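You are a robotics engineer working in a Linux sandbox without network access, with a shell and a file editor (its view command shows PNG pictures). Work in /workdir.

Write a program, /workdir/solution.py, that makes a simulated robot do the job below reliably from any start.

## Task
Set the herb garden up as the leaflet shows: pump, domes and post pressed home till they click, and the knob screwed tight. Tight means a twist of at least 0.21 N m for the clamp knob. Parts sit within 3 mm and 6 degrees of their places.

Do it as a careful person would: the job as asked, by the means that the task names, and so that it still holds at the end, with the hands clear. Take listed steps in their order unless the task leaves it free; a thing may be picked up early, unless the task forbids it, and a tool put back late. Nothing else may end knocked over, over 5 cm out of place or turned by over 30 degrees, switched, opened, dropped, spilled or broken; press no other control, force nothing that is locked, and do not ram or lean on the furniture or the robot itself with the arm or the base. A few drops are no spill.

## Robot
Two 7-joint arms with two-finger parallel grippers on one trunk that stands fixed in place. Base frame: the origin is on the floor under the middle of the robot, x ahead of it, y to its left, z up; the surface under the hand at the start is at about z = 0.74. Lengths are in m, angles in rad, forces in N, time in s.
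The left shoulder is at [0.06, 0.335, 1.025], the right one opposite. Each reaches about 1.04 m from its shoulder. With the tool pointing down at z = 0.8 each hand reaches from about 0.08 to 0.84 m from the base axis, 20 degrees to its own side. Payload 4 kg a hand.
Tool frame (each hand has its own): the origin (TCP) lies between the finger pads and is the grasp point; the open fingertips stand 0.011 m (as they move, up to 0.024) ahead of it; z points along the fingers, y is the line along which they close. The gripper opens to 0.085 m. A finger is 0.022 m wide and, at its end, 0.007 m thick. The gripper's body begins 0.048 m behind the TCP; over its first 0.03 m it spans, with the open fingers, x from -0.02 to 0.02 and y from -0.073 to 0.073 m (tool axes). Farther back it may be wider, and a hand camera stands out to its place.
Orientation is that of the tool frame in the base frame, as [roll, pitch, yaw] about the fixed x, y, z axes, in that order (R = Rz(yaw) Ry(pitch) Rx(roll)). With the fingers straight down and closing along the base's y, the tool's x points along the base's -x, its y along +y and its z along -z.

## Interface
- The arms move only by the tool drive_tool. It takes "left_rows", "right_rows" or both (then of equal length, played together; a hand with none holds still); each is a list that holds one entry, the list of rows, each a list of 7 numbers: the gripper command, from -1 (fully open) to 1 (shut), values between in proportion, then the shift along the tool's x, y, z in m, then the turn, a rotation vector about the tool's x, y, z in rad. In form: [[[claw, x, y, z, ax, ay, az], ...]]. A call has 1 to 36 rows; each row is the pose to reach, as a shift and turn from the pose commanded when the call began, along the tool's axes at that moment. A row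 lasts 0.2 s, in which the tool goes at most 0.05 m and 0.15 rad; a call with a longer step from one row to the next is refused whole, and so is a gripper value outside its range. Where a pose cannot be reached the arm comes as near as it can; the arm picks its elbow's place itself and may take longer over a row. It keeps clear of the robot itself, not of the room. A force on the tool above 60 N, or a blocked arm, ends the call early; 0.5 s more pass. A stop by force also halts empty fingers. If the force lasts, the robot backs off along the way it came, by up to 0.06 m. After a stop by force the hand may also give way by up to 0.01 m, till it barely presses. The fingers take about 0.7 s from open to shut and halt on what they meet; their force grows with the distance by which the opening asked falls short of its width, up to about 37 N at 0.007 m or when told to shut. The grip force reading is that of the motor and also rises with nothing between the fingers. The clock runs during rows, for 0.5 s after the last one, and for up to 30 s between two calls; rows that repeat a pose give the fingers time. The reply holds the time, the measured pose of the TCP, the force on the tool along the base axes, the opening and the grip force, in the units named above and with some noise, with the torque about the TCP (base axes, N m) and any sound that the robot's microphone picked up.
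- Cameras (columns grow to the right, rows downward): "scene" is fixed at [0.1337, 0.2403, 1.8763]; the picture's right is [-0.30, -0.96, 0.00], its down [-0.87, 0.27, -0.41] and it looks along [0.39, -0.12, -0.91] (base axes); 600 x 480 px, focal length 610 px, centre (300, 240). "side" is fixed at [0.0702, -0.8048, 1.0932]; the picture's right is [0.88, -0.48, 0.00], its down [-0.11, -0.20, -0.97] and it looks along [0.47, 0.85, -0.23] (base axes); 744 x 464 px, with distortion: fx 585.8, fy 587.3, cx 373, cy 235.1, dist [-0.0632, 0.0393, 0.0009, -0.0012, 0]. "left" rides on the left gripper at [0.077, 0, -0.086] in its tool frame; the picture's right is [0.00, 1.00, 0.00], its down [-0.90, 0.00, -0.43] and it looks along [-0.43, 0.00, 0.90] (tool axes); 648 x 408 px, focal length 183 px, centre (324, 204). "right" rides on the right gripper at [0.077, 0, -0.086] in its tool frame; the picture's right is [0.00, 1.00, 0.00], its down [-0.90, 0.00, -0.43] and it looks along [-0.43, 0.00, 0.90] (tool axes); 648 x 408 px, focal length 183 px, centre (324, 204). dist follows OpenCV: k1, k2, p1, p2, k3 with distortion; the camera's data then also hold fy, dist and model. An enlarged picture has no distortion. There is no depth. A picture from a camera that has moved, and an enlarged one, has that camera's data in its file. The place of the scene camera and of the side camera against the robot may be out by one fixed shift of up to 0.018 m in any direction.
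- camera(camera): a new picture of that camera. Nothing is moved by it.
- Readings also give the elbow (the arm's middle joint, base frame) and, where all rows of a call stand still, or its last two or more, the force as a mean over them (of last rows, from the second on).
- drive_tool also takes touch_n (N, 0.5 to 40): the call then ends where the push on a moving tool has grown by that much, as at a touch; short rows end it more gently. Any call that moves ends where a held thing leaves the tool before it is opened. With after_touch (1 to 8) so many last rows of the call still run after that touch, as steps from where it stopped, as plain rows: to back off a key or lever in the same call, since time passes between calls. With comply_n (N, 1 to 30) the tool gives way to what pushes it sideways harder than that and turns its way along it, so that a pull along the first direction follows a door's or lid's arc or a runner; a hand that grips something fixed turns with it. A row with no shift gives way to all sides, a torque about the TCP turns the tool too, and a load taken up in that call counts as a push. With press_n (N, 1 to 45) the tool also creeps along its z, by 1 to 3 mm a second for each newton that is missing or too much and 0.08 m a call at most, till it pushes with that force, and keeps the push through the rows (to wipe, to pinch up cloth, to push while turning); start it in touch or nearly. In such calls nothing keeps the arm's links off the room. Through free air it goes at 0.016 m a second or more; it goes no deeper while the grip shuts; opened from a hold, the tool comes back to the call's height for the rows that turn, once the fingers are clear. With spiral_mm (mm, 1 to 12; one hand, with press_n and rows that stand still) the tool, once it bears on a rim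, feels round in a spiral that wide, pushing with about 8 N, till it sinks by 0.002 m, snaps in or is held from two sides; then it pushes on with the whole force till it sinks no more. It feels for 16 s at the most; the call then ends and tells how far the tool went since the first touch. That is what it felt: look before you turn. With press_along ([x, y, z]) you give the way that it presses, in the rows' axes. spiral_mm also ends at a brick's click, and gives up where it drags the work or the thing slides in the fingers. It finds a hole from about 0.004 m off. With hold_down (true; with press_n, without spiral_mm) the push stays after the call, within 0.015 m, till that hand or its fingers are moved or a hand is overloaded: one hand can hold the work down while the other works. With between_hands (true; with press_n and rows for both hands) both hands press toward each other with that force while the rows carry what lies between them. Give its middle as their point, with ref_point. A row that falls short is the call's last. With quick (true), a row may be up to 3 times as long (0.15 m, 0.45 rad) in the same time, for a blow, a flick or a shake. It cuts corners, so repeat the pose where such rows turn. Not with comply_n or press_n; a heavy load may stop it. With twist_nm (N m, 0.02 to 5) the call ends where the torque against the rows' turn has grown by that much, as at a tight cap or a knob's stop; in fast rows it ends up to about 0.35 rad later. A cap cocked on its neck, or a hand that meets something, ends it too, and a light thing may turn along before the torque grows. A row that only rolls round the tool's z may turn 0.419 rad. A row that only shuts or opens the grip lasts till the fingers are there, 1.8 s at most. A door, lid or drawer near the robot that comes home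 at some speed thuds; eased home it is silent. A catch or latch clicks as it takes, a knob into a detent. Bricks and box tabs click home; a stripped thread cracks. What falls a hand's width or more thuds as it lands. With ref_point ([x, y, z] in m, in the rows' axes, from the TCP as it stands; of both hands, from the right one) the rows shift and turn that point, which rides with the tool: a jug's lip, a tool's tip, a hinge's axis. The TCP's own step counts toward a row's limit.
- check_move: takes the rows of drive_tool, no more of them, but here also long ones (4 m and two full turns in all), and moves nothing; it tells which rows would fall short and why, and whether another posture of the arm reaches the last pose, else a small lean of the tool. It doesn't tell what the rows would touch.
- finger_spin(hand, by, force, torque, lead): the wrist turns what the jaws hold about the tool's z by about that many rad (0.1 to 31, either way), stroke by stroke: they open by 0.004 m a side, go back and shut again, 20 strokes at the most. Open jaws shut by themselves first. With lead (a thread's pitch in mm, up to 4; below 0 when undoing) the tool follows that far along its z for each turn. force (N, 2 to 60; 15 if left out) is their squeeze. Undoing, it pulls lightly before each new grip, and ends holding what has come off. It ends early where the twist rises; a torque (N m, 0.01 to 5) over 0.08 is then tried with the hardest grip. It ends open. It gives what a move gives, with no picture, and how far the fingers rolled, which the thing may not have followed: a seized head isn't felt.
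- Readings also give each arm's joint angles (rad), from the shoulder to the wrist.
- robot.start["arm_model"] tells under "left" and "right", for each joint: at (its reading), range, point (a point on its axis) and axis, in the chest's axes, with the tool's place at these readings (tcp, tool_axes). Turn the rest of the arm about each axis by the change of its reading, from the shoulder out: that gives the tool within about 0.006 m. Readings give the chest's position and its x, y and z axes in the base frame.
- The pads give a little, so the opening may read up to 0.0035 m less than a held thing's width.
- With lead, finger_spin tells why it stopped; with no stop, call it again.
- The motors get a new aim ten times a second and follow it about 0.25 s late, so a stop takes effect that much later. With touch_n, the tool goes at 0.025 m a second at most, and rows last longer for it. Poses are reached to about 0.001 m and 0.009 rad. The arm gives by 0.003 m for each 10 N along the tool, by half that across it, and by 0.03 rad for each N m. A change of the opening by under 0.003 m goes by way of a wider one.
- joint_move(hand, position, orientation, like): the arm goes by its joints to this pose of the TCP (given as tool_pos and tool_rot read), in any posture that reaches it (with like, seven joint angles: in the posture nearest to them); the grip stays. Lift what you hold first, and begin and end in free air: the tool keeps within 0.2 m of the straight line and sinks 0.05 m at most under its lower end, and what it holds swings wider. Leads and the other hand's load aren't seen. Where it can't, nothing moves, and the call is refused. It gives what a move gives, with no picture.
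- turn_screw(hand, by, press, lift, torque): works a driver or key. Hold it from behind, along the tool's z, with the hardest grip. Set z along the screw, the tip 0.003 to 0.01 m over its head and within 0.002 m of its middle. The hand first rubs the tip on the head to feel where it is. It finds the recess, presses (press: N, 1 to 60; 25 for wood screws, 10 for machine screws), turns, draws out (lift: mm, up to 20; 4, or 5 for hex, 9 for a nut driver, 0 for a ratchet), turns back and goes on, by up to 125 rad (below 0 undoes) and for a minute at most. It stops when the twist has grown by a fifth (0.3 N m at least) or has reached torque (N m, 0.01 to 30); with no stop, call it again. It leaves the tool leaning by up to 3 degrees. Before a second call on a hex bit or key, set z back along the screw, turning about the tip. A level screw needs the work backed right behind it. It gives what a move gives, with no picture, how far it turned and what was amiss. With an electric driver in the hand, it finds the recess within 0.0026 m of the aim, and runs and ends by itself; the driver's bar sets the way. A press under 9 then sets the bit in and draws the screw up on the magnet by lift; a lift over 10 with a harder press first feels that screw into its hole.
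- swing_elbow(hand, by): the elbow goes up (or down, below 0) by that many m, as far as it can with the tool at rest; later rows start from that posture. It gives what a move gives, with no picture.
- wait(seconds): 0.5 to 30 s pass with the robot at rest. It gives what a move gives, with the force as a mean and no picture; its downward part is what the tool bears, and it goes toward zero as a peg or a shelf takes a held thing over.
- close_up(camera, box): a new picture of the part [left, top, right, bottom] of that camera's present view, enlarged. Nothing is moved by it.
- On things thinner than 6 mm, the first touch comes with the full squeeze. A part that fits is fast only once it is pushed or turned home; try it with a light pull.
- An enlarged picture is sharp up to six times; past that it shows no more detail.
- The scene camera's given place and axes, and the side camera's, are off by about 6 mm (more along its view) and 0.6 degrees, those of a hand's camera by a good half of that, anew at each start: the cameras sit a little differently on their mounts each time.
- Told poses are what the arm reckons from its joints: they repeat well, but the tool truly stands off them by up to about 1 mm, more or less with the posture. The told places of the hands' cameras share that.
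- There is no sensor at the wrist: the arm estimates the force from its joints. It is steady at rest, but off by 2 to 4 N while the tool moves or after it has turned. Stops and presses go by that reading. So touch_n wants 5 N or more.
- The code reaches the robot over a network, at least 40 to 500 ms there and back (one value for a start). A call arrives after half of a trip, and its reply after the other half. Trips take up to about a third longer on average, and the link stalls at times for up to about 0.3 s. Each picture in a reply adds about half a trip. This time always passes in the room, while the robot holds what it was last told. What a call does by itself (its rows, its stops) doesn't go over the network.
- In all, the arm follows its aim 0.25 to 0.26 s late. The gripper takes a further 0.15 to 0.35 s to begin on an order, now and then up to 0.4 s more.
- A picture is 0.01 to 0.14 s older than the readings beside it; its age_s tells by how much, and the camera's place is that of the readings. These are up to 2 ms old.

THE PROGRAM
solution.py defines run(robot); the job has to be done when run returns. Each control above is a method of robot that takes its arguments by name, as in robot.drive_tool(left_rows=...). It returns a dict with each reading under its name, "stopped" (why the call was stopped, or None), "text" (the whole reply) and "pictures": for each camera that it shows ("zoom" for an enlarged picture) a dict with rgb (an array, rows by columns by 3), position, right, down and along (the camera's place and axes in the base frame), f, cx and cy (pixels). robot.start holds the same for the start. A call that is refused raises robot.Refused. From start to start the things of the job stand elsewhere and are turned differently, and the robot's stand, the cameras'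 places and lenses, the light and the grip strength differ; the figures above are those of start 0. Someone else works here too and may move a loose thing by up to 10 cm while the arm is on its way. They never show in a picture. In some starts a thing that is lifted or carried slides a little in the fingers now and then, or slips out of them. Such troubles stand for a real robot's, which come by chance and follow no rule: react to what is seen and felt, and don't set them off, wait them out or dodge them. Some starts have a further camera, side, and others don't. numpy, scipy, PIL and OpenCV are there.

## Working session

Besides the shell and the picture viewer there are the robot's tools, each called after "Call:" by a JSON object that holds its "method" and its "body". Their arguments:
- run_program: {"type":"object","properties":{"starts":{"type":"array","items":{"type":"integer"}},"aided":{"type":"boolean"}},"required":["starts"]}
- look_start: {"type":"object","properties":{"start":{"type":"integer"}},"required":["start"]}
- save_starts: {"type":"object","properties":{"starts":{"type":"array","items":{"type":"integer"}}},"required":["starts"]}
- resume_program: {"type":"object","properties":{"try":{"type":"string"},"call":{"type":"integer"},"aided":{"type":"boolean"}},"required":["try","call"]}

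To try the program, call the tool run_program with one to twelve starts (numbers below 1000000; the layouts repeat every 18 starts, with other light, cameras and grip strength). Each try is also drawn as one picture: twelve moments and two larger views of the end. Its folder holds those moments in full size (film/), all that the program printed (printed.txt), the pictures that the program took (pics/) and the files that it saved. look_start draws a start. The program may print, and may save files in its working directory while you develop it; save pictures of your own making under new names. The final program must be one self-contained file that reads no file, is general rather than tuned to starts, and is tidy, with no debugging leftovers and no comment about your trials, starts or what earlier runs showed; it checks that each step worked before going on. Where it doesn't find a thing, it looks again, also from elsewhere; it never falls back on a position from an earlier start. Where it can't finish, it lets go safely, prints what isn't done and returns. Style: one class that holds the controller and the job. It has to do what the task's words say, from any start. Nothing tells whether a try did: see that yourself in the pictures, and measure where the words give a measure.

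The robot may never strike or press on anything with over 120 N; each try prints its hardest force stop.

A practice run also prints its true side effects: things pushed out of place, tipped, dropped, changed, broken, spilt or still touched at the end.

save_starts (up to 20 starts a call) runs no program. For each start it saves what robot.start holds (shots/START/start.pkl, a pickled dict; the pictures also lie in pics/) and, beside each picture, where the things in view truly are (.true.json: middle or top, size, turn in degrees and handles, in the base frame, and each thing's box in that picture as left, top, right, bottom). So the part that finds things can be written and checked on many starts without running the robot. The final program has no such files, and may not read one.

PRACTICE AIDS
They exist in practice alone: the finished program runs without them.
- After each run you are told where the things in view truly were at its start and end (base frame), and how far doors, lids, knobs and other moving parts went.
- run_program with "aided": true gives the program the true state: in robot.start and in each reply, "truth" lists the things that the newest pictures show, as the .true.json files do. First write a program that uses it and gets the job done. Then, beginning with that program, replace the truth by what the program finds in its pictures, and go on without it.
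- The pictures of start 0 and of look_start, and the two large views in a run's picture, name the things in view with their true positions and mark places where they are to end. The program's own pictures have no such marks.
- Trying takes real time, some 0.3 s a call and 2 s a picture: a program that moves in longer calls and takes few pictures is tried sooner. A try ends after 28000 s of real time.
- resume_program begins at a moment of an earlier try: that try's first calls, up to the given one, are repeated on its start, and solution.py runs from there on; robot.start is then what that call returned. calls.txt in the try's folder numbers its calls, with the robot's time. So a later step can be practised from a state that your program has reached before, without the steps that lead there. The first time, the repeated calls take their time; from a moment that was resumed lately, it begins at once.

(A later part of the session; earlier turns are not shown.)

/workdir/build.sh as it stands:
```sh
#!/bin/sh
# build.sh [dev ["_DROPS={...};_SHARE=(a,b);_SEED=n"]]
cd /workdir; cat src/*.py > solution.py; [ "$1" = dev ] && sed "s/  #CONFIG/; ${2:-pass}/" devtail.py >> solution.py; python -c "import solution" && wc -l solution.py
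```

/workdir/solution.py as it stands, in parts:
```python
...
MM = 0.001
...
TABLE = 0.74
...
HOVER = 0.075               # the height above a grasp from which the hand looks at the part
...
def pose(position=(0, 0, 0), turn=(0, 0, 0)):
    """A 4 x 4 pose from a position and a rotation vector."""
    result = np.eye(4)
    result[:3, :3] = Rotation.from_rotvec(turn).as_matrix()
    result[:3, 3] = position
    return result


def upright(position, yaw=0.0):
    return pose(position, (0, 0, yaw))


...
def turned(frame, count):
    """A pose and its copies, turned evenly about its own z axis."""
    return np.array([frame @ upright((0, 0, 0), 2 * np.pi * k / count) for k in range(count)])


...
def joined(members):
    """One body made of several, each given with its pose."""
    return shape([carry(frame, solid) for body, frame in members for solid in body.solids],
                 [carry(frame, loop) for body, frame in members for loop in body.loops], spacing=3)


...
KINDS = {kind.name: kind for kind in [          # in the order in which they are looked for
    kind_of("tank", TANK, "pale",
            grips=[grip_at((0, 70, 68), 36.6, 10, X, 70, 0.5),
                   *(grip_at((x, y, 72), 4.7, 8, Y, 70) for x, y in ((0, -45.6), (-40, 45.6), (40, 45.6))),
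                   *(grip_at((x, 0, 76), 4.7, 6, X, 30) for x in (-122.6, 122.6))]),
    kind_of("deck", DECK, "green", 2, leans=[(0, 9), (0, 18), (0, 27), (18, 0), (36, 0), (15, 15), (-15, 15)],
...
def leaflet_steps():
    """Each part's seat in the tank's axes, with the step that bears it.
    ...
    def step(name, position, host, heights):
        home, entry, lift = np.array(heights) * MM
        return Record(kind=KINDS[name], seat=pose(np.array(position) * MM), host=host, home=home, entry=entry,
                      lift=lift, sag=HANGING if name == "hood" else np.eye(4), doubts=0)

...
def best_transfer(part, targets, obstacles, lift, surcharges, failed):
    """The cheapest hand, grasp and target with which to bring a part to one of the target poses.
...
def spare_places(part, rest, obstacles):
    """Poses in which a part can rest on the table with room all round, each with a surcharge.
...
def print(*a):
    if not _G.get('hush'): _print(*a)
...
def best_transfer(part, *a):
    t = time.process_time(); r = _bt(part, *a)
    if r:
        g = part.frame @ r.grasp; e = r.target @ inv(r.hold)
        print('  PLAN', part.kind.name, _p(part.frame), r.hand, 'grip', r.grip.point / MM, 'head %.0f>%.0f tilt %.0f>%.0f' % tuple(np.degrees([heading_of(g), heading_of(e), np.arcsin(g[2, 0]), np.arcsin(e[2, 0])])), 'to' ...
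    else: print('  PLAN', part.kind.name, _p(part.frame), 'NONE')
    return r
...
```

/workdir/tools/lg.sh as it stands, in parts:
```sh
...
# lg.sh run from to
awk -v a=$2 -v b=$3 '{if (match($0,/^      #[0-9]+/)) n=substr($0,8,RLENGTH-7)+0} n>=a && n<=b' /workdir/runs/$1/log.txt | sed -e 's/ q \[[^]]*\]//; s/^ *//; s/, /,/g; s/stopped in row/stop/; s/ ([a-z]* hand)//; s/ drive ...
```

Call:
{"method": "run_program", "body": {"starts": [63,64,65], "aided": true}}

```text
start 63: the program ran to its end; ended at 1108 s after 375 calls; force stops 0; side effects: none; picture: runs/037_start63/film.png
truly, at the start (base frame, m): herb garden tank middle [0.749, 0.232, 0.78], turned 94.0 degrees; planting deck middle [0.422, 0.569, 0.746], turned -3.0 degrees; net basket middle [0.615, 0.273, 0.765], turned -117.0 degrees; basil seed plug middle [0.495, 0.302, 0.769], turned 146.0 degrees; net basket middle [0.424, 0.172, 0.765], turned 169.0 degrees; basil seed plug middle [0.463, 0.019, 0.769], turned 105.0 degrees; net basket middle [0.556, 0.161, 0.765], turned -16.0 degrees; basil seed plug middle [0.528, 0.037, 0.769], turned 11.0 degrees; grow light hood middle [0.661, 0.57, 0.75], turned -87.0 degrees; water pump middle [0.496, 0.382, 0.755], turned 143.0 degrees; grow dome middle [0.63, -0.143, 0.76], turned 119.0 degrees; grow dome middle [0.664, -0.033, 0.76], turned -17.0 degrees; grow dome middle [0.63, 0.072, 0.76], turned 177.0 degrees; lamp post middle [0.801, 0.477, 0.847], turned -81.0 degrees; clamp knob middle [0.582, 0.409, 0.75], turned -50.0 degrees; packing block middle [0.801, 0.477, 0.757], turned -81.0 degrees
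truly, at the end (base frame, m): herb garden tank middle [0.695, 0.237, 0.78], turned 100.0 degrees; planting deck middle [0.713, 0.24, 0.814], turned -80.0 degrees; net basket middle [0.701, 0.313, 0.809], turned -165.0 degrees; basil seed plug middle [0.702, 0.313, 0.817], turned 168.0 degrees; net basket middle [0.714, 0.239, 0.809], turned -150.0 degrees; basil seed plug middle [0.728, 0.166, 0.817], turned 98.0 degrees; net basket middle [0.726, 0.166, 0.809], turned 8.0 degrees; basil seed plug middle [0.713, 0.24, 0.817], turned 20.0 degrees; grow light hood middle [0.683, 0.235, 0.965], turned 100.0 degrees; water pump middle [0.72, 0.203, 0.763], turned 100.0 degrees; grow dome middle [0.726, 0.166, 0.843], turned 143.0 degrees; grow dome middle [0.714, 0.239, 0.843], turned -7.0 degrees; grow dome middle [0.701, 0.313, 0.843], turned 141.0 degrees; lamp post middle [0.648, 0.229, 0.887], turned -80.0 degrees; clamp knob middle [0.648, 0.229, 0.985], turned -53.0 degrees

start 64: the program ran to its end; ended at 1095 s after 377 calls; force stops 0; side effects: none; picture: runs/037_start64/film.png
truly, at the start (base frame, m): herb garden tank middle [0.74, 0.117, 0.78], turned -89.0 degrees; planting deck middle [0.45, 0.298, 0.746], turned 7.0 degrees; net basket middle [0.582, 0.1, 0.765], turned 125.0 degrees; basil seed plug middle [0.686, -0.064, 0.769], turned 133.0 degrees; net basket middle [0.755, -0.297, 0.765], turned -34.0 degrees; basil seed plug middle [0.848, -0.191, 0.769], turned -17.0 degrees; net basket middle [0.485, 0.13, 0.765], turned 164.0 degrees; basil seed plug middle [0.519, -0.21, 0.769], turned 68.0 degrees; grow light hood middle [0.706, 0.397, 0.75], turned -90.0 degrees; water pump middle [0.618, 0.192, 0.755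], turned 94.0 degrees; grow dome middle [0.563, -0.021, 0.76], turned 89.0 degrees; grow dome middle [0.815, -0.085, 0.76], turned 155.0 degrees; grow dome middle [0.432, -0.243, 0.76], turned -78.0 degrees; lamp post middle [0.893, 0.221, 0.847], turned -70.0 degrees; clamp knob middle [0.681, -0.297, 0.75], turned -129.0 degrees
truly, at the end (base frame, m): herb garden tank middle [0.606, 0.14, 0.78], turned -89.0 degrees; planting deck middle [0.588, 0.139, 0.814], turned 91.0 degrees; net basket middle [0.588, 0.14, 0.809], turned 67.0 degrees; basil seed plug middle [0.587, 0.214, 0.817], turned 120.0 degrees; net basket middle [0.589, 0.065, 0.809], turned -6.0 degrees; basil seed plug middle [0.588, 0.139, 0.817], turned -100.0 degrees; net basket middle [0.587, 0.214, 0.809], turned -180.0 degrees; basil seed plug middle [0.589, 0.066, 0.817], turned 83.0 degrees; grow light hood middle [0.618, 0.14, 0.965], turned -89.0 degrees; water pump middle [0.587, 0.177, 0.763], turned 92.0 degrees; grow dome middle [0.587, 0.214, 0.843], turned 60.0 degrees; grow dome middle [0.588, 0.14, 0.843], turned 141.0 degrees; grow dome middle [0.589, 0.065, 0.843], turned -20.0 degrees; lamp post middle [0.654, 0.141, 0.887], turned -180.0 degrees; clamp knob middle [0.654, 0.141, 0.985], turned -91.0 degrees

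start 65: the program ran to its end; ended at 1024 s after 373 calls; force stops 0; side effects: none; picture: runs/037_start65/film.png
truly, at the start (base frame, m): herb garden tank middle [0.759, 0.15, 0.78], turned -79.0 degrees; planting deck middle [0.463, 0.487, 0.746], turned -100.0 degrees; net basket middle [0.571, 0.335, 0.765], turned -80.0 degrees; basil seed plug middle [0.512, 0.144, 0.769], turned -152.0 degrees; net basket middle [0.408, 0.121, 0.765], turned -137.0 degrees; basil seed plug middle [0.806, -0.046, 0.769], turned -25.0 degrees; net basket middle [0.619, 0.138, 0.765], turned -168.0 degrees; basil seed plug middle [0.616, -0.207, 0.769], turned -177.0 degrees; grow light hood middle [0.744, 0.57, 0.75], turned -88.0 degrees; water pump middle [0.717, 0.357, 0.755], turned 82.0 degrees; grow dome middle [0.704, -0.126, 0.76], turned -88.0 degrees; grow dome middle [0.585, 0.023, 0.76], turned -98.0 degrees; grow dome middle [0.504, 0.004, 0.76], turned -62.0 degrees; lamp post middle [0.839, 0.471, 0.847], turned -87.0 degrees; clamp knob middle [0.524, -0.127, 0.75], turned 112.0 degrees; packing block middle [0.839, 0.471, 0.757], turned -87.0 degrees
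truly, at the end (base frame, m): herb garden tank middle [0.623, 0.175, 0.78], turned -74.0 degrees; planting deck middle [0.607, 0.17, 0.814], turned -74.0 degrees; net basket middle [0.587, 0.242, 0.809], turned -80.0 degrees; basil seed plug middle [0.588, 0.242, 0.817], turned -137.0 degrees; net basket middle [0.628, 0.098, 0.809], turned -75.0 degrees; basil seed plug middle [0.608, 0.17, 0.817], turned -24.0 degrees; net basket middle [0.607, 0.169, 0.809], turned 179.0 degrees; basil seed plug middle [0.628, 0.097, 0.817], turned -160.0 degrees; grow light hood middle [0.635, 0.178, 0.965], turned -75.0 degrees; water pump middle [0.596, 0.206, 0.763], turned 105.0 degrees; grow dome middle [0.628, 0.098, 0.843], turned -87.0 degrees; grow dome middle [0.587, 0.242, 0.843], turned -114.0 degrees; grow dome middle [0.607, 0.169, 0.843], turned -90.0 degrees; lamp post middle [0.669, 0.188, 0.887], turned -74.0 degrees; clamp knob middle [0.669, 0.188, 0.985], turned 174.0 degrees
```

```bash
cd /workdir && python tools/sum.py 037; for s in 63 64 65; do echo == $s; grep -n -E "POPPED|AGAIN|heard|Setback" runs/037_start$s/log.txt | sed -e 's/ q \[[^]]*\]//; s/^ *//' | cut -c1-200; done
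```

```text
== 037_start63 pull PU@ POP! AGAIN pump 1 DE BA BA BA PL PL PL DO DO DO pull PO POP! AGAIN post 5 HO KN yaw-1.4 yaw-0.1 END left [] tight True cpu 89
== 037_start64 PU POP! AGAIN pump 1 DE BA BA BA PL PL PL DO DO DO pull PO POP! AGAIN post 5 HO KN yaw-2.0 yaw-0.0 END left [] tight True cpu 96
== 037_start65 pull PU@ POP! AGAIN pump 1 DE BA BA BA PL PL PL DO DO DO pull PO POP! AGAIN post 5 HO KN yaw-1.3 yaw-0.2 END left [] tight True cpu 105
== 63
88:      #58 t181.5 l drive 2 SPIRAL [0.7529, 0.2005, 0.7812] F [2.5, -2.7, -0.7] w 0.032 the left tool went since the first touch: [-0.0022, -0.0004, -0.0057] heard: snap stopped in row 2 (left hand)
93:      #62 t187.6 l drive 3  [0.7535, 0.2006, 0.7868] F [-0.2, -1.5, 2.5] w 0.032 heard: pop
94:  POPPED pump 3 1
101:      #69 t206.5 l drive 10 24 [0.7545, 0.2014, 0.802] F [-11.4, 1.4, 20.2] w 0.0 heard: snap
103:  AGAIN pump 1
295:      #203 t541.4 l drive 15 7 [0.7628, 0.1646, 0.8516] F [-3.8, 1.3, 5.4] w 0.0505 heard: snap
306:  POPPED dome 8 0
327:      #228 t590.9 l drive 15 7 [0.7498, 0.2384, 0.8517] F [0.1, -0.5, 0.7] w 0.0508 heard: snap stopped in row 15 (left hand): TOUCH
338:  POPPED dome 8 0
359:      #253 t640.5 l drive 15 7 [0.7371, 0.3119, 0.851] F [-0.2, -1.3, 0.5] w 0.0508 heard: snap stopped in row 15 (left hand): TOUCH
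396:      #284 t707.1 l drive 6 14 [0.6414, 0.227, 0.9575] F [0.5, 0.2, 1.0] w 0.0201 heard: snap stopped in row 6 (left hand): TOUCH
402:      #289 t714.7 l drive 3  [0.6418, 0.2266, 0.9649] F [-1.8, 0.3, 1.6] w 0.0201 heard: pop
403:  POPPED post 4 1
409:      #295 t731.4 l drive 20 15 [0.6436, 0.2276, 1.0118] F [-0.4, 0.7, -0.1] w 0.0 heard: snap stopped in row 20 (left hand): TOUCH
411:  AGAIN post 5
== 64
72:      #45 t132.4 l drive 6 14 [0.7157, 0.1549, 0.781] F [-0.2, 0.7, 0.8] w 0.0318 heard: snap stopped in row 6 (left hand): TOUCH
77:      #49 t137.5 l drive 3  [0.7162, 0.1551, 0.7855] F [-0.1, 1.2, -1.5] w 0.0318 heard: pop
78:  POPPED pump 3 1
84:      #55 t152.2 l drive 21 15 [0.7175, 0.1552, 0.8023] F [-0.8, 1.1, -0.4] w 0.0 heard: snap stopped in row 19 (left hand): TOUCH
86:  AGAIN pump 1
279:      #196 t497.7 l drive 15 7 [0.7227, 0.0434, 0.8519] F [-0.2, -1.1, 1.2] w 0.0503 heard: snap stopped in row 15 (left hand): TOUCH
290:  POPPED dome 8 0
312:      #223 t558.3 r drive 15 7 [0.7198, 0.1132, 0.8525] F [-0.7, -0.9, 0.3] w 0.05 heard: snap stopped in row 15 (right hand): TOUCH
323:  POPPED dome 8 0
345:      #250 t621.2 l drive 15 7 [0.7216, 0.1932, 0.8522] F [0.5, -0.3, 0.3] w 0.0492 heard: snap stopped in row 15 (left hand): TOUCH
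384:      #282 t699.1 l drive 6 14 [0.6542, 0.1577, 0.9551] F [-1.0, 1.0, 0.0] w 0.02 heard: snap stopped in row 6 (left hand): TOUCH
389:      #286 t704.2 l drive 3  [0.6546, 0.1566, 0.9609] F [-0.5, -0.3, -0.6] w 0.02 heard: pop
390:  POPPED post 3 1
396:      #292 t723.2 l drive 20 15 [0.65, 0.1431, 1.012] F [-0.1, -1.2, 0.7] w 0.0 heard: snap stopped in row 19 (left hand): TOUCH
398:  AGAIN post 5
== 65
88:      #58 t166.5 l drive 2 SPIRAL [0.7168, 0.1838, 0.7817] F [2.3, 0.6, -0.8] w 0.0319 the left tool went since the first touch: [-0.0015, -0.0004, -0.0056] heard: snap stopped in row 2 (left hand)
92:      #61 t171.1 l drive 3  [0.7166, 0.1841, 0.7828] F [-0.4, 0.2, 0.6] w 0.0319 heard: pop
93:  POPPED pump 2 1
99:      #67 t187.2 l drive 21 15 [0.7218, 0.185, 0.802] F [-0.6, 0.3, -0.1] w 0.0 heard: snap stopped in row 21 (left hand): TOUCH
101:  AGAIN pump 1
286:      #201 t480.2 l drive 15 7 [0.7458, 0.08, 0.8521] F [0.2, -0.8, 1.0] w 0.0496 heard: snap stopped in row 15 (left hand): TOUCH
297:  POPPED dome 8 0
319:      #226 t524.9 l drive 15 7 [0.7288, 0.1497, 0.8514] F [-0.3, 0.3, 0.9] w 0.0499 heard: snap stopped in row 15 (left hand): TOUCH
330:  POPPED dome 8 0
351:      #251 t568.4 l drive 15 7 [0.711, 0.2224, 0.8514] F [-0.3, 0.9, 0.0] w 0.0505 heard: snap stopped in row 15 (left hand): TOUCH
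388:      #282 t639.0 l drive 6 14 [0.6627, 0.1858, 0.9575] F [-4.1, 0.9, -1.1] w 0.0201 heard: snap stopped in row 6 (left hand): TOUCH
394:      #287 t645.5 l drive 3  [0.6634, 0.1864, 0.9661] F [-1.8, 1.5, -1.0] w 0.0201 heard: pop
395:  POPPED post 4 1
401:      #293 t661.6 l drive 20 15 [0.666, 0.1895, 1.0118] F [-1.0, 0.4, 0.0] w 0.0 heard: snap stopped in row 20 (left hand): TOUCH
403:  AGAIN post 5
```

```bash
cd /workdir && ./build.sh && cat > tools/knobtest.py <<'EOF'
import sys,time; sys.path.insert(0,'/workdir')
from solution import *
steps=leaflet_steps()
name=sys.argv[1]; gap=float(sys.argv[2])
k=[i for i,s in enumerate(steps) if s.kind.name==name][0]; step=steps[k]
body=joined([(o.kind.body,o.seat@o.sag) for o in steps[:k]])
for tx,ty,yaw in [(0.612,0.143,-89),(0.634,0.226,-89),(0.695,0.237,100),(0.61,-0.14,-95)]:
    tank=upright((tx,ty,TABLE),np.radians(yaw)); out=[]
    r=15+gap
    spots=[(x,-48-r) for x in (-110,-55,0,55,110)]+[(125+r,y) for y in (-30,30)]+[(-125-r,y) for y in (-30,30)]+[(x,48+r) for x in (-110,-18-r,18+r,110)]+[(0,84+r)]
    for x,y in spots:
        part=Record(kind=KINDS[name],frame=tank@pose((x*MM,y*MM,0)))
        t=time.process_time()
        tr=best_transfer(part,turned(tank@step.seat,part.kind.symmetry),[(body,tank)],step.lift,0.0,[])
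        s='%.1f'%tr.cost if tr else 'NONE'
        if not tr:
            places,sur=spare_places(part,part.kind.rests[0],[(body,tank)])
            tr=best_transfer(part,places,[(body,tank)],HOVER,sur,[]); s+='/aside' if tr else '/STUCK'
        out.append('(%d,%d)%s %.0fs'%(x,y,s,time.process_time()-t))
    print(tx,ty,yaw,*out,sep='  ')
EOF
(timeout 560 python tools/knobtest.py knob 12 > /tmp/k12.txt &  timeout 560 python tools/knobtest.py knob 30 > /tmp/k30.txt; wait); cat /tmp/k12.txt; echo; cat /tmp/k30.txt
```

```text
1797 solution.py
0.612  0.143  -89  (-110,-75)2.1 4s  (-55,-75)1.7 5s  (0,-75)1.6 5s  (55,-75)1.5 5s  (110,-75)1.3 5s  (152,-30)1.0 5s  (152,30)1.8 7s  (-152,-30)1.1 4s  (-152,30)1.0 4s  (-110,75)1.5 7s  (-45,75)NONE/STUCK 19s  (45,75)NONE/STUCK 17s  (110,75)3.5 8s  (0,111)NONE/STUCK 9s
0.634  0.226  -89  (-110,-75)2.2 3s  (-55,-75)2.3 4s  (0,-75)1.9 5s  (55,-75)1.7 5s  (110,-75)1.3 4s  (152,-30)1.0 5s  (152,30)1.5 5s  (-152,-30)1.1 2s  (-152,30)1.0 4s  (-110,75)2.5 8s  (-45,75)NONE/STUCK 17s  (45,75)NONE/STUCK 16s  (110,75)3.3 6s  (0,111)NONE/STUCK 11s
0.695  0.237  100  (-110,-75)NONE/STUCK 6s  (-55,-75)NONE/STUCK 6s  (0,-75)NONE/STUCK 12s  (55,-75)2.2 6s  (110,-75)1.8 3s  (152,-30)0.4 3s  (152,30)0.5 5s  (-152,-30)3.1 3s  (-152,30)1.4 6s  (-110,75)1.0 9s  (-45,75)NONE/STUCK 13s  (45,75)NONE/STUCK 8s  (110,75)1.9 3s  (0,111)1.3 2s
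0.61  -0.14  -95  (-110,-75)1.2 3s  (-55,-75)1.4 3s  (0,-75)1.4 3s  (55,-75)1.5 2s  (110,-75)1.8 2s  (152,-30)1.1 2s  (152,30)1.0 3s  (-152,-30)1.0 3s  (-152,30)1.8 3s  (-110,75)3.5 4s  (-45,75)NONE/STUCK 9s  (45,75)NONE/STUCK 9s  (110,75)1.1 4s  (0,111)NONE/STUCK 6s

0.612  0.143  -89  (-110,-93)0.3 2s  (-55,-93)1.2 3s  (0,-93)1.1 4s  (55,-93)1.1 4s  (110,-93)0.2 3s  (170,-30)1.0 4s  (170,30)1.1 4s  (-170,-30)1.0 2s  (-170,30)0.3 4s  (-110,93)1.4 6s  (-63,93)2.2 6s  (63,93)NONE/STUCK 13s  (110,93)2.9 8s  (0,129)5.2 4s
0.634  0.226  -89  (-110,-93)0.3 2s  (-55,-93)1.3 3s  (0,-93)1.2 3s  (55,-93)1.1 3s  (110,-93)0.3 3s  (170,-30)1.0 4s  (170,30)0.5 2s  (-170,-30)1.0 2s  (-170,30)0.4 2s  (-110,93)1.6 5s  (-63,93)NONE/STUCK 10s  (63,93)NONE/STUCK 12s  (110,93)2.5 7s  (0,129)NONE/STUCK 7s
0.695  0.237  100  (-110,-93)NONE/STUCK 4s  (-55,-93)NONE/STUCK 6s  (0,-93)NONE/STUCK 6s  (55,-93)NONE/STUCK 5s  (110,-93)1.4 4s  (170,-30)0.2 2s  (170,30)0.3 2s  (-170,-30)1.4 2s  (-170,30)0.6 3s  (-110,93)0.3 7s  (-63,93)0.8 6s  (63,93)1.7 4s  (110,93)0.3 4s  (0,129)0.7 4s
0.61  -0.14  -95  (-110,-93)0.2 4s  (-55,-93)1.0 3s  (0,-93)1.1 4s  (55,-93)1.1 3s  (110,-93)0.4 2s  (170,-30)1.0 2s  (170,30)0.3 3s  (-170,-30)1.0 4s  (-170,30)1.3 4s  (-110,93)4.0 5s  (-63,93)NONE/STUCK 14s  (63,93)1.7 8s  (110,93)1.1 7s  (0,129)5.1 9s
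```

```bash
cd /workdir && cat > tools/knobpos.py <<'EOF'
import glob,re,numpy as np
seen={}
for f in sorted(glob.glob('runs/0[23]*_start*/log.txt')):
    s=int(f.split('start')[1].split('/')[0]); T=open(f).read()
    h=re.findall(r'PLAN hood .* to \[(\S+) (\S+) (\S+)\|y(\S+) ',T); k=re.findall(r'PLAN knob \[(\S+) (\S+) .*cost (\S+)',T)
    if not h or not k: continue
    x,y,z,a=map(float,h[-1]); a=np.radians(a); kx,ky,c=map(float,k[-1]); d=np.array([kx-x,ky-y])
    seen.setdefault(s%18,[]).append('(%.0f,%.0f c%.1f)'%(d[0],d[1],c)+('' if s%18 in seen and seen[s%18] else ' tank %.0f,%.0f,%.0f'%(x,y,np.degrees(a))))
for s in sorted(seen): print(s,*seen[s])
EOF
python tools/knobpos.py
```

```text
0 (231,-214 c0.7) tank 567,93,-110 (232,-212 c0.7) (233,-210 c0.7)
1 (66,-189 c0.8) tank 652,102,70 (31,-188 c0.8) (33,-191 c0.7) (38,-185 c0.7)
2 (224,-19 c1.4) tank 611,240,-93 (224,-22 c1.3) (224,-19 c1.3)
3 (-185,19 c0.6) tank 564,81,-100 (-184,18 c0.6) (-183,18 c0.6) (-184,18 c0.6)
4 (-23,157 c0.8) tank 558,58,-86 (-25,158 c0.9) (-24,162 c0.8)
5 (-50,-440 c0.6) tank 598,168,-89 (60,-269 c0.4) (61,-261 c0.4) (59,-266 c0.4) (43,-320 c0.4) (60,-264 c0.4)
6 (-194,6 c0.6) tank 583,113,-87 (-194,5 c0.6) (-195,7 c0.6) (-192,11 c0.6)
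7 (-102,14 c0.3) tank 603,174,-92 (-101,14 c0.3) (-90,17 c0.6)
8 (-81,44 c1.6) tank 618,213,-89 (-80,34 c1.8) (-77,51 c2.0) (-80,32 c1.7)
9 (-134,174 c0.2) tank 714,235,99 (-134,175 c0.2) (-132,175 c0.2) (-132,169 c0.1)
10 (96,-416 c0.8) tank 585,119,-89 (76,3 c0.2) (95,-416 c0.8) (94,-432 c0.9) (93,-439 c0.9)
11 (-82,-277 c0.2) tank 602,150,-76 (-82,-298 c0.2) (-77,-278 c0.2) (-82,-299 c0.2)
12 (-148,-202 c0.2) tank 672,92,96 (-152,-201 c0.2) (-152,-204 c0.2) (-153,-203 c0.2)
13 (52,-198 c0.4) tank 569,76,-89 (52,-201 c0.3) (51,-195 c0.3)
14 (-212,99 c0.3) tank 605,-23,-1 (-212,103 c0.3) (-211,103 c0.3) (-217,101 c0.3) (-212,105 c0.3)
15 (-80,-217 c0.2) tank 658,184,-22 (-78,-220 c0.2) (-82,-219 c0.2)
16 (-149,162 c0.4) tank 664,101,-6 (-151,163 c0.4) (-150,163 c0.4)
17 (-148,4 c0.5) tank 612,263,-89 (-151,6 c0.5) (-153,8 c0.5)
```

```bash
cd /workdir && ls runs/037_start63; sed -n '55,64p' runs/037_start63/calls.txt | cut -c1-220; cat runs/037_start63/printed.txt | head; du -sh runs; df -h . | tail -1; cat src/30_vision.py
```

```text
calls.txt
dev.pkl
film
film.png
log.txt
pics
printed.txt
solution.py
55 162.3 s drive_tool
56 168.5 s drive_tool
57 171.3 s drive_tool
58 181.5 s drive_tool
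59 182.8 s drive_tool
60 184.4 s drive_tool
61 185.9 s drive_tool
62 187.6 s drive_tool
63 189.7 s drive_tool
64 191.1 s drive_tool
3.8G	runs
/dev/vda        252G  5.3G   76G   7% /


# ---------------------------------------------------------------- pictures

def make_view(picture, mount=np.eye(4)):
    """A picture with its camera's pose (x right, y down, z along), corrected by the mount."""
    frame = np.eye(4)
    axes = np.array([picture["right"], picture["down"], picture["along"]]).T
    frame[:3, :3] = Rotation.from_matrix(axes).as_matrix()
    frame[:3, 3] = picture["position"]
    frame = frame @ mount
    rgb = cv2.GaussianBlur(np.asarray(picture["rgb"], np.float32), (0, 0), 0.8)
    tones = tones_of(rgb)
    tones[..., 0] -= np.percentile(tones[::4, ::4, 0], 80)
    return Record(frame=frame, eye=frame[:3, 3], f=picture["f"], rgb=rgb, tones=tones, covers=[],
                  centre=np.array([picture["cx"], picture["cy"]]) - 0.5)


def covered(views, bodies):
    """The same views with further bodies that hide what is behind them."""
    return [changed(view, covers=view.covers + bodies) for view in views]


def tones_of(rgb):
    """Brightness and two colour differences, on a scale that makes little of shadows."""
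    red, green, blue = np.moveaxis(np.log(rgb + 40), -1, 0)
    return np.stack([(red + green + blue) / 3, 2 * (red - green), 2 * (green - blue)], axis=-1)


def project(view, points):
    local = (np.asarray(points) - view.eye) @ view.frame[:3, :3]
    return view.centre + view.f * local[..., :2] / np.maximum(local[..., 2:], 1e-3)


def in_picture(view, pixels, margin=2):
    size = np.array(view.rgb.shape[1::-1])
    return np.all((pixels >= margin) & (pixels <= size - 1 - margin), axis=-1)


def sample(image, pixels):
    pixels = np.clip(pixels, -1e4, 1e4).astype(np.float32)
    return cv2.remap(image, pixels[..., 0], pixels[..., 1], cv2.INTER_LINEAR, borderMode=cv2.BORDER_REPLICATE)


def visible_edges(view, body, frame, most=1500):
    """The points and tangents, in the body's axes, of its edges that the view should show."""
    to_eye = carry(inv(frame), view.eye) - body.points
    first, second = (np.sum(side * to_eye, axis=1) > 0 for side in body.sides)
    index = np.flatnonzero((first != second) | (body.sharp & first))
    index = index[::len(index) // most + 1]
    index = index[in_picture(view, project(view, carry(frame, body.points[index])))]
    spans = norm(np.cross(body.tangents[index], to_eye[index]), axis=1) / np.sum(to_eye[index] ** 2, axis=1)
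    shares = np.minimum(4 * spans / spans.max(initial=1e-9), 1)     # a foreshortened edge gets fewer points
    index = index[np.diff(np.floor(np.cumsum(shares) + 0.5), prepend=0) > 0]
    index = index[in_sight(carry(frame, body.points[index]), [(body, frame)] + view.covers, view.eye)]
    return body.points[index], body.tangents[index]


def edge_profiles(view, body, frame, pivot, reach):
    """Edge strength across each visible edge point, and how six small moves of the pivot shift it.

    Offsets count in PROFILE steps to either side, which together span the reach at the body.
    """
    points, tangents = visible_edges(view, body, frame)
    if not len(points):
        return np.zeros((0, 2 * PROFILE + 1)), np.zeros((0, 6))
    world = carry(frame, points)
    pixels = project(view, world)
    along = project(view, carry(frame, points + 1e-4 * tangents)) - pixels
    along /= norm(along, axis=1, keepdims=True) + 1e-12
    across = along[:, ::-1] * (1, -1)
    step = reach / PROFILE * view.f / np.median((world - view.eye) @ view.frame[:3, 2])
    rates = np.empty((len(points), 6))
    for k, nudge in enumerate(np.eye(6) * 1e-5):
        moved = carry(pivot @ pose(nudge[:3], nudge[3:]) @ inv(pivot), world)
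        rates[:, k] = np.sum((project(view, moved) - pixels) * across, axis=1) / (1e-5 * step)
    lines = pixels[:, None] + across[:, None] * (np.arange(-PROFILE, PROFILE + 1) * step)[:, None]
    colours = np.mean([sample(view.rgb, lines + along[:, None] * k) for k in (-3, -1.5, 0, 1.5, 3)], axis=0)
    blur = max(0.7 / step, 0.8)
    level = ndimage.gaussian_filter1d(colours, 4 * blur, axis=1, mode="nearest")
    slope = ndimage.gaussian_filter1d(colours, blur, axis=1, order=1, mode="nearest")
    jump = slope * 2.5 * np.hypot(blur, 1.1 / step)
    return norm(tones_of(level + 0.01 * jump) - tones_of(level), axis=-1) * 100, rates


def ridges(strength):
    """Marks each profile's peaks with a weight that levels off for strong edges."""
    peak = strength >= ndimage.maximum_filter1d(strength, 3, axis=1)
    peak[:, [0, -1]] = False
    return peak * strength ** 2 / (strength ** 2 + FAINT_EDGE ** 2) * (0.75 + 0.25 * np.tanh(2 * strength))


def search_move(strength, rates, spread):
    """The small move, within about the spread, that lays most edge points on edges."""
    random = np.random.default_rng(0)
    marks, rows = ridges(strength), np.arange(len(rates))
    moves = np.vstack([np.zeros(6), random.uniform(-1, 1, (1500, 6)) * spread])
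    for width, scatter in ((3.5, 0.2), (2.2, 0.1), (1.5, 0.04), (1.2, 0.0)):
        kernel = -0.5 * (np.arange(-9, 10)[None] / width) ** 2
        field = np.exp(ndimage.grey_dilation(np.log(marks + 1e-6), structure=kernel))
        offsets = np.clip(np.rint(moves @ rates.T).astype(int) + PROFILE, 0, 2 * PROFILE)
        scores = field[rows, offsets].mean(axis=1) - 0.01 * np.sum((moves / (spread + 1e-9)) ** 2, axis=1)
        best = moves[np.argsort(-scores)[:25]]
        moves = np.vstack([best, np.repeat(best, 24, axis=0) + random.normal(size=(600, 6)) * spread * scatter])
    return best[0]


def nearest_edges(strength, expected, width):
    """For each profile, the place and the weight of the best edge near the expected offset."""
    offsets, rows = np.arange(-PROFILE, PROFILE + 1), np.arange(len(strength))
    merit = ridges(strength) * np.exp(-0.5 * ((offsets - expected[:, None]) / width) ** 2)
    index = np.clip(merit.argmax(axis=1), 1, 2 * PROFILE - 1)
    before, at, after = (strength[rows, index + k] for k in (-1, 0, 1))
    fraction = np.clip(0.5 * (before - after) / (before - 2 * at + after - 1e-9), -0.5, 0.5)
    return offsets[index] + fraction, merit[rows, index]


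def fit(views, body, frame, spread, pivot=None, tolerance=0.5 * MM):
    """Lays the body's edges on those of the views; gives its pose and the share of edges found.

    The spread bounds the search: three shifts and three turns in the pivot's axes.
    """
    spread = np.array(spread, float)
    pivot = frame if pivot is None else pivot
    arms = np.abs(carry(inv(pivot) @ frame, body.corners)).max(axis=0)
    extent = spread[:3].max() + max(spread[3 + k] * np.delete(arms, k).max() for k in range(3))
    scale = 1.0
    while True:
        reach = max(1.2 * extent * scale, 8 * tolerance)
        found = [edge_profiles(view, body, frame, pivot, reach) for view in views]
        strength, rates = (np.vstack(part) for part in zip(*found))
        if len(rates) < 8:
            return frame, 0.0
        move = search_move(strength, rates, spread * scale)
        width = max(tolerance / reach * PROFILE, 1.5)
        for _ in range(5):
            offsets, weights = nearest_edges(strength, rates @ move, width)
            scaled = rates * spread / width
            move = spread * np.linalg.solve((scaled.T * weights) @ scaled + 4 * np.eye(6),
                                            (scaled.T * weights) @ offsets / width)
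        change = pivot @ pose(move[:3], move[3:]) @ inv(pivot)
        frame, pivot = change @ frame, change @ pivot
        if reach <= 8 * tolerance:
            return frame, float(weights.mean())
        scale *= 0.3


def fit_freely(view, body, frame, pixels):
    """As fit, to within so many pixels, in the view of a camera that may sit askew on its mount."""
    distance, pivot = norm(frame[:3, 3] - view.eye), pose(frame[:3, 3], turn_of(view.frame))
    spread = (0.012, 0.012, 0.035 * distance, 0.015, 0.015, 0.015)
    return fit([view], body, frame, spread, pivot, pixels * distance / view.f)


def solve_mount(sighting, true_pose, others=(), landmark=np.eye(4)):
    """The error of a camera's mount, the landmark's pose and the bearing error that remains.

    A sighting is (view, body, pose as seen). The first is of a body whose true pose is known; the
    others are of the landmark, whose place on the table is known only roughly and is solved for as well.
    """
    def bearings(camera, frame, points):
        points = carry(inv(camera) @ frame, points)
        return points / norm(points, axis=1, keepdims=True)

    def poses(x):
        return pose(x[:3], x[3:6]), landmark @ upright((*x[6:8], 0), x[8])

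    def misfits(x):
        mount, place = poses(x)
        errors = [bearings(view.frame, seen, points) - bearings(view.frame @ mount, true, points)
                  for (view, _, seen), true, points in zip(sightings, [true_pose] + [place] * len(others), outlines)]
        return np.concatenate([error.ravel() / len(error) ** 0.5 for error in errors] + [0.02 * x])

    sightings = [sighting, *others]
    outlines = [visible_edges(view, body, seen, most=200)[0] for view, body, seen in sightings]
    result = least_squares(misfits, np.zeros(9), x_scale=0.01)
    return (*poses(result.x), norm(result.fun[:-9]) / len(sightings) ** 0.5)
```

```bash
cd /workdir && ./build.sh && grep -c "dev logging" solution.py; grep -n -E "truth|open\(" solution.py; md5sum solution.py
```

```text
1797 solution.py
0
681feb3c71beb025b553257f22846140  solution.py
```

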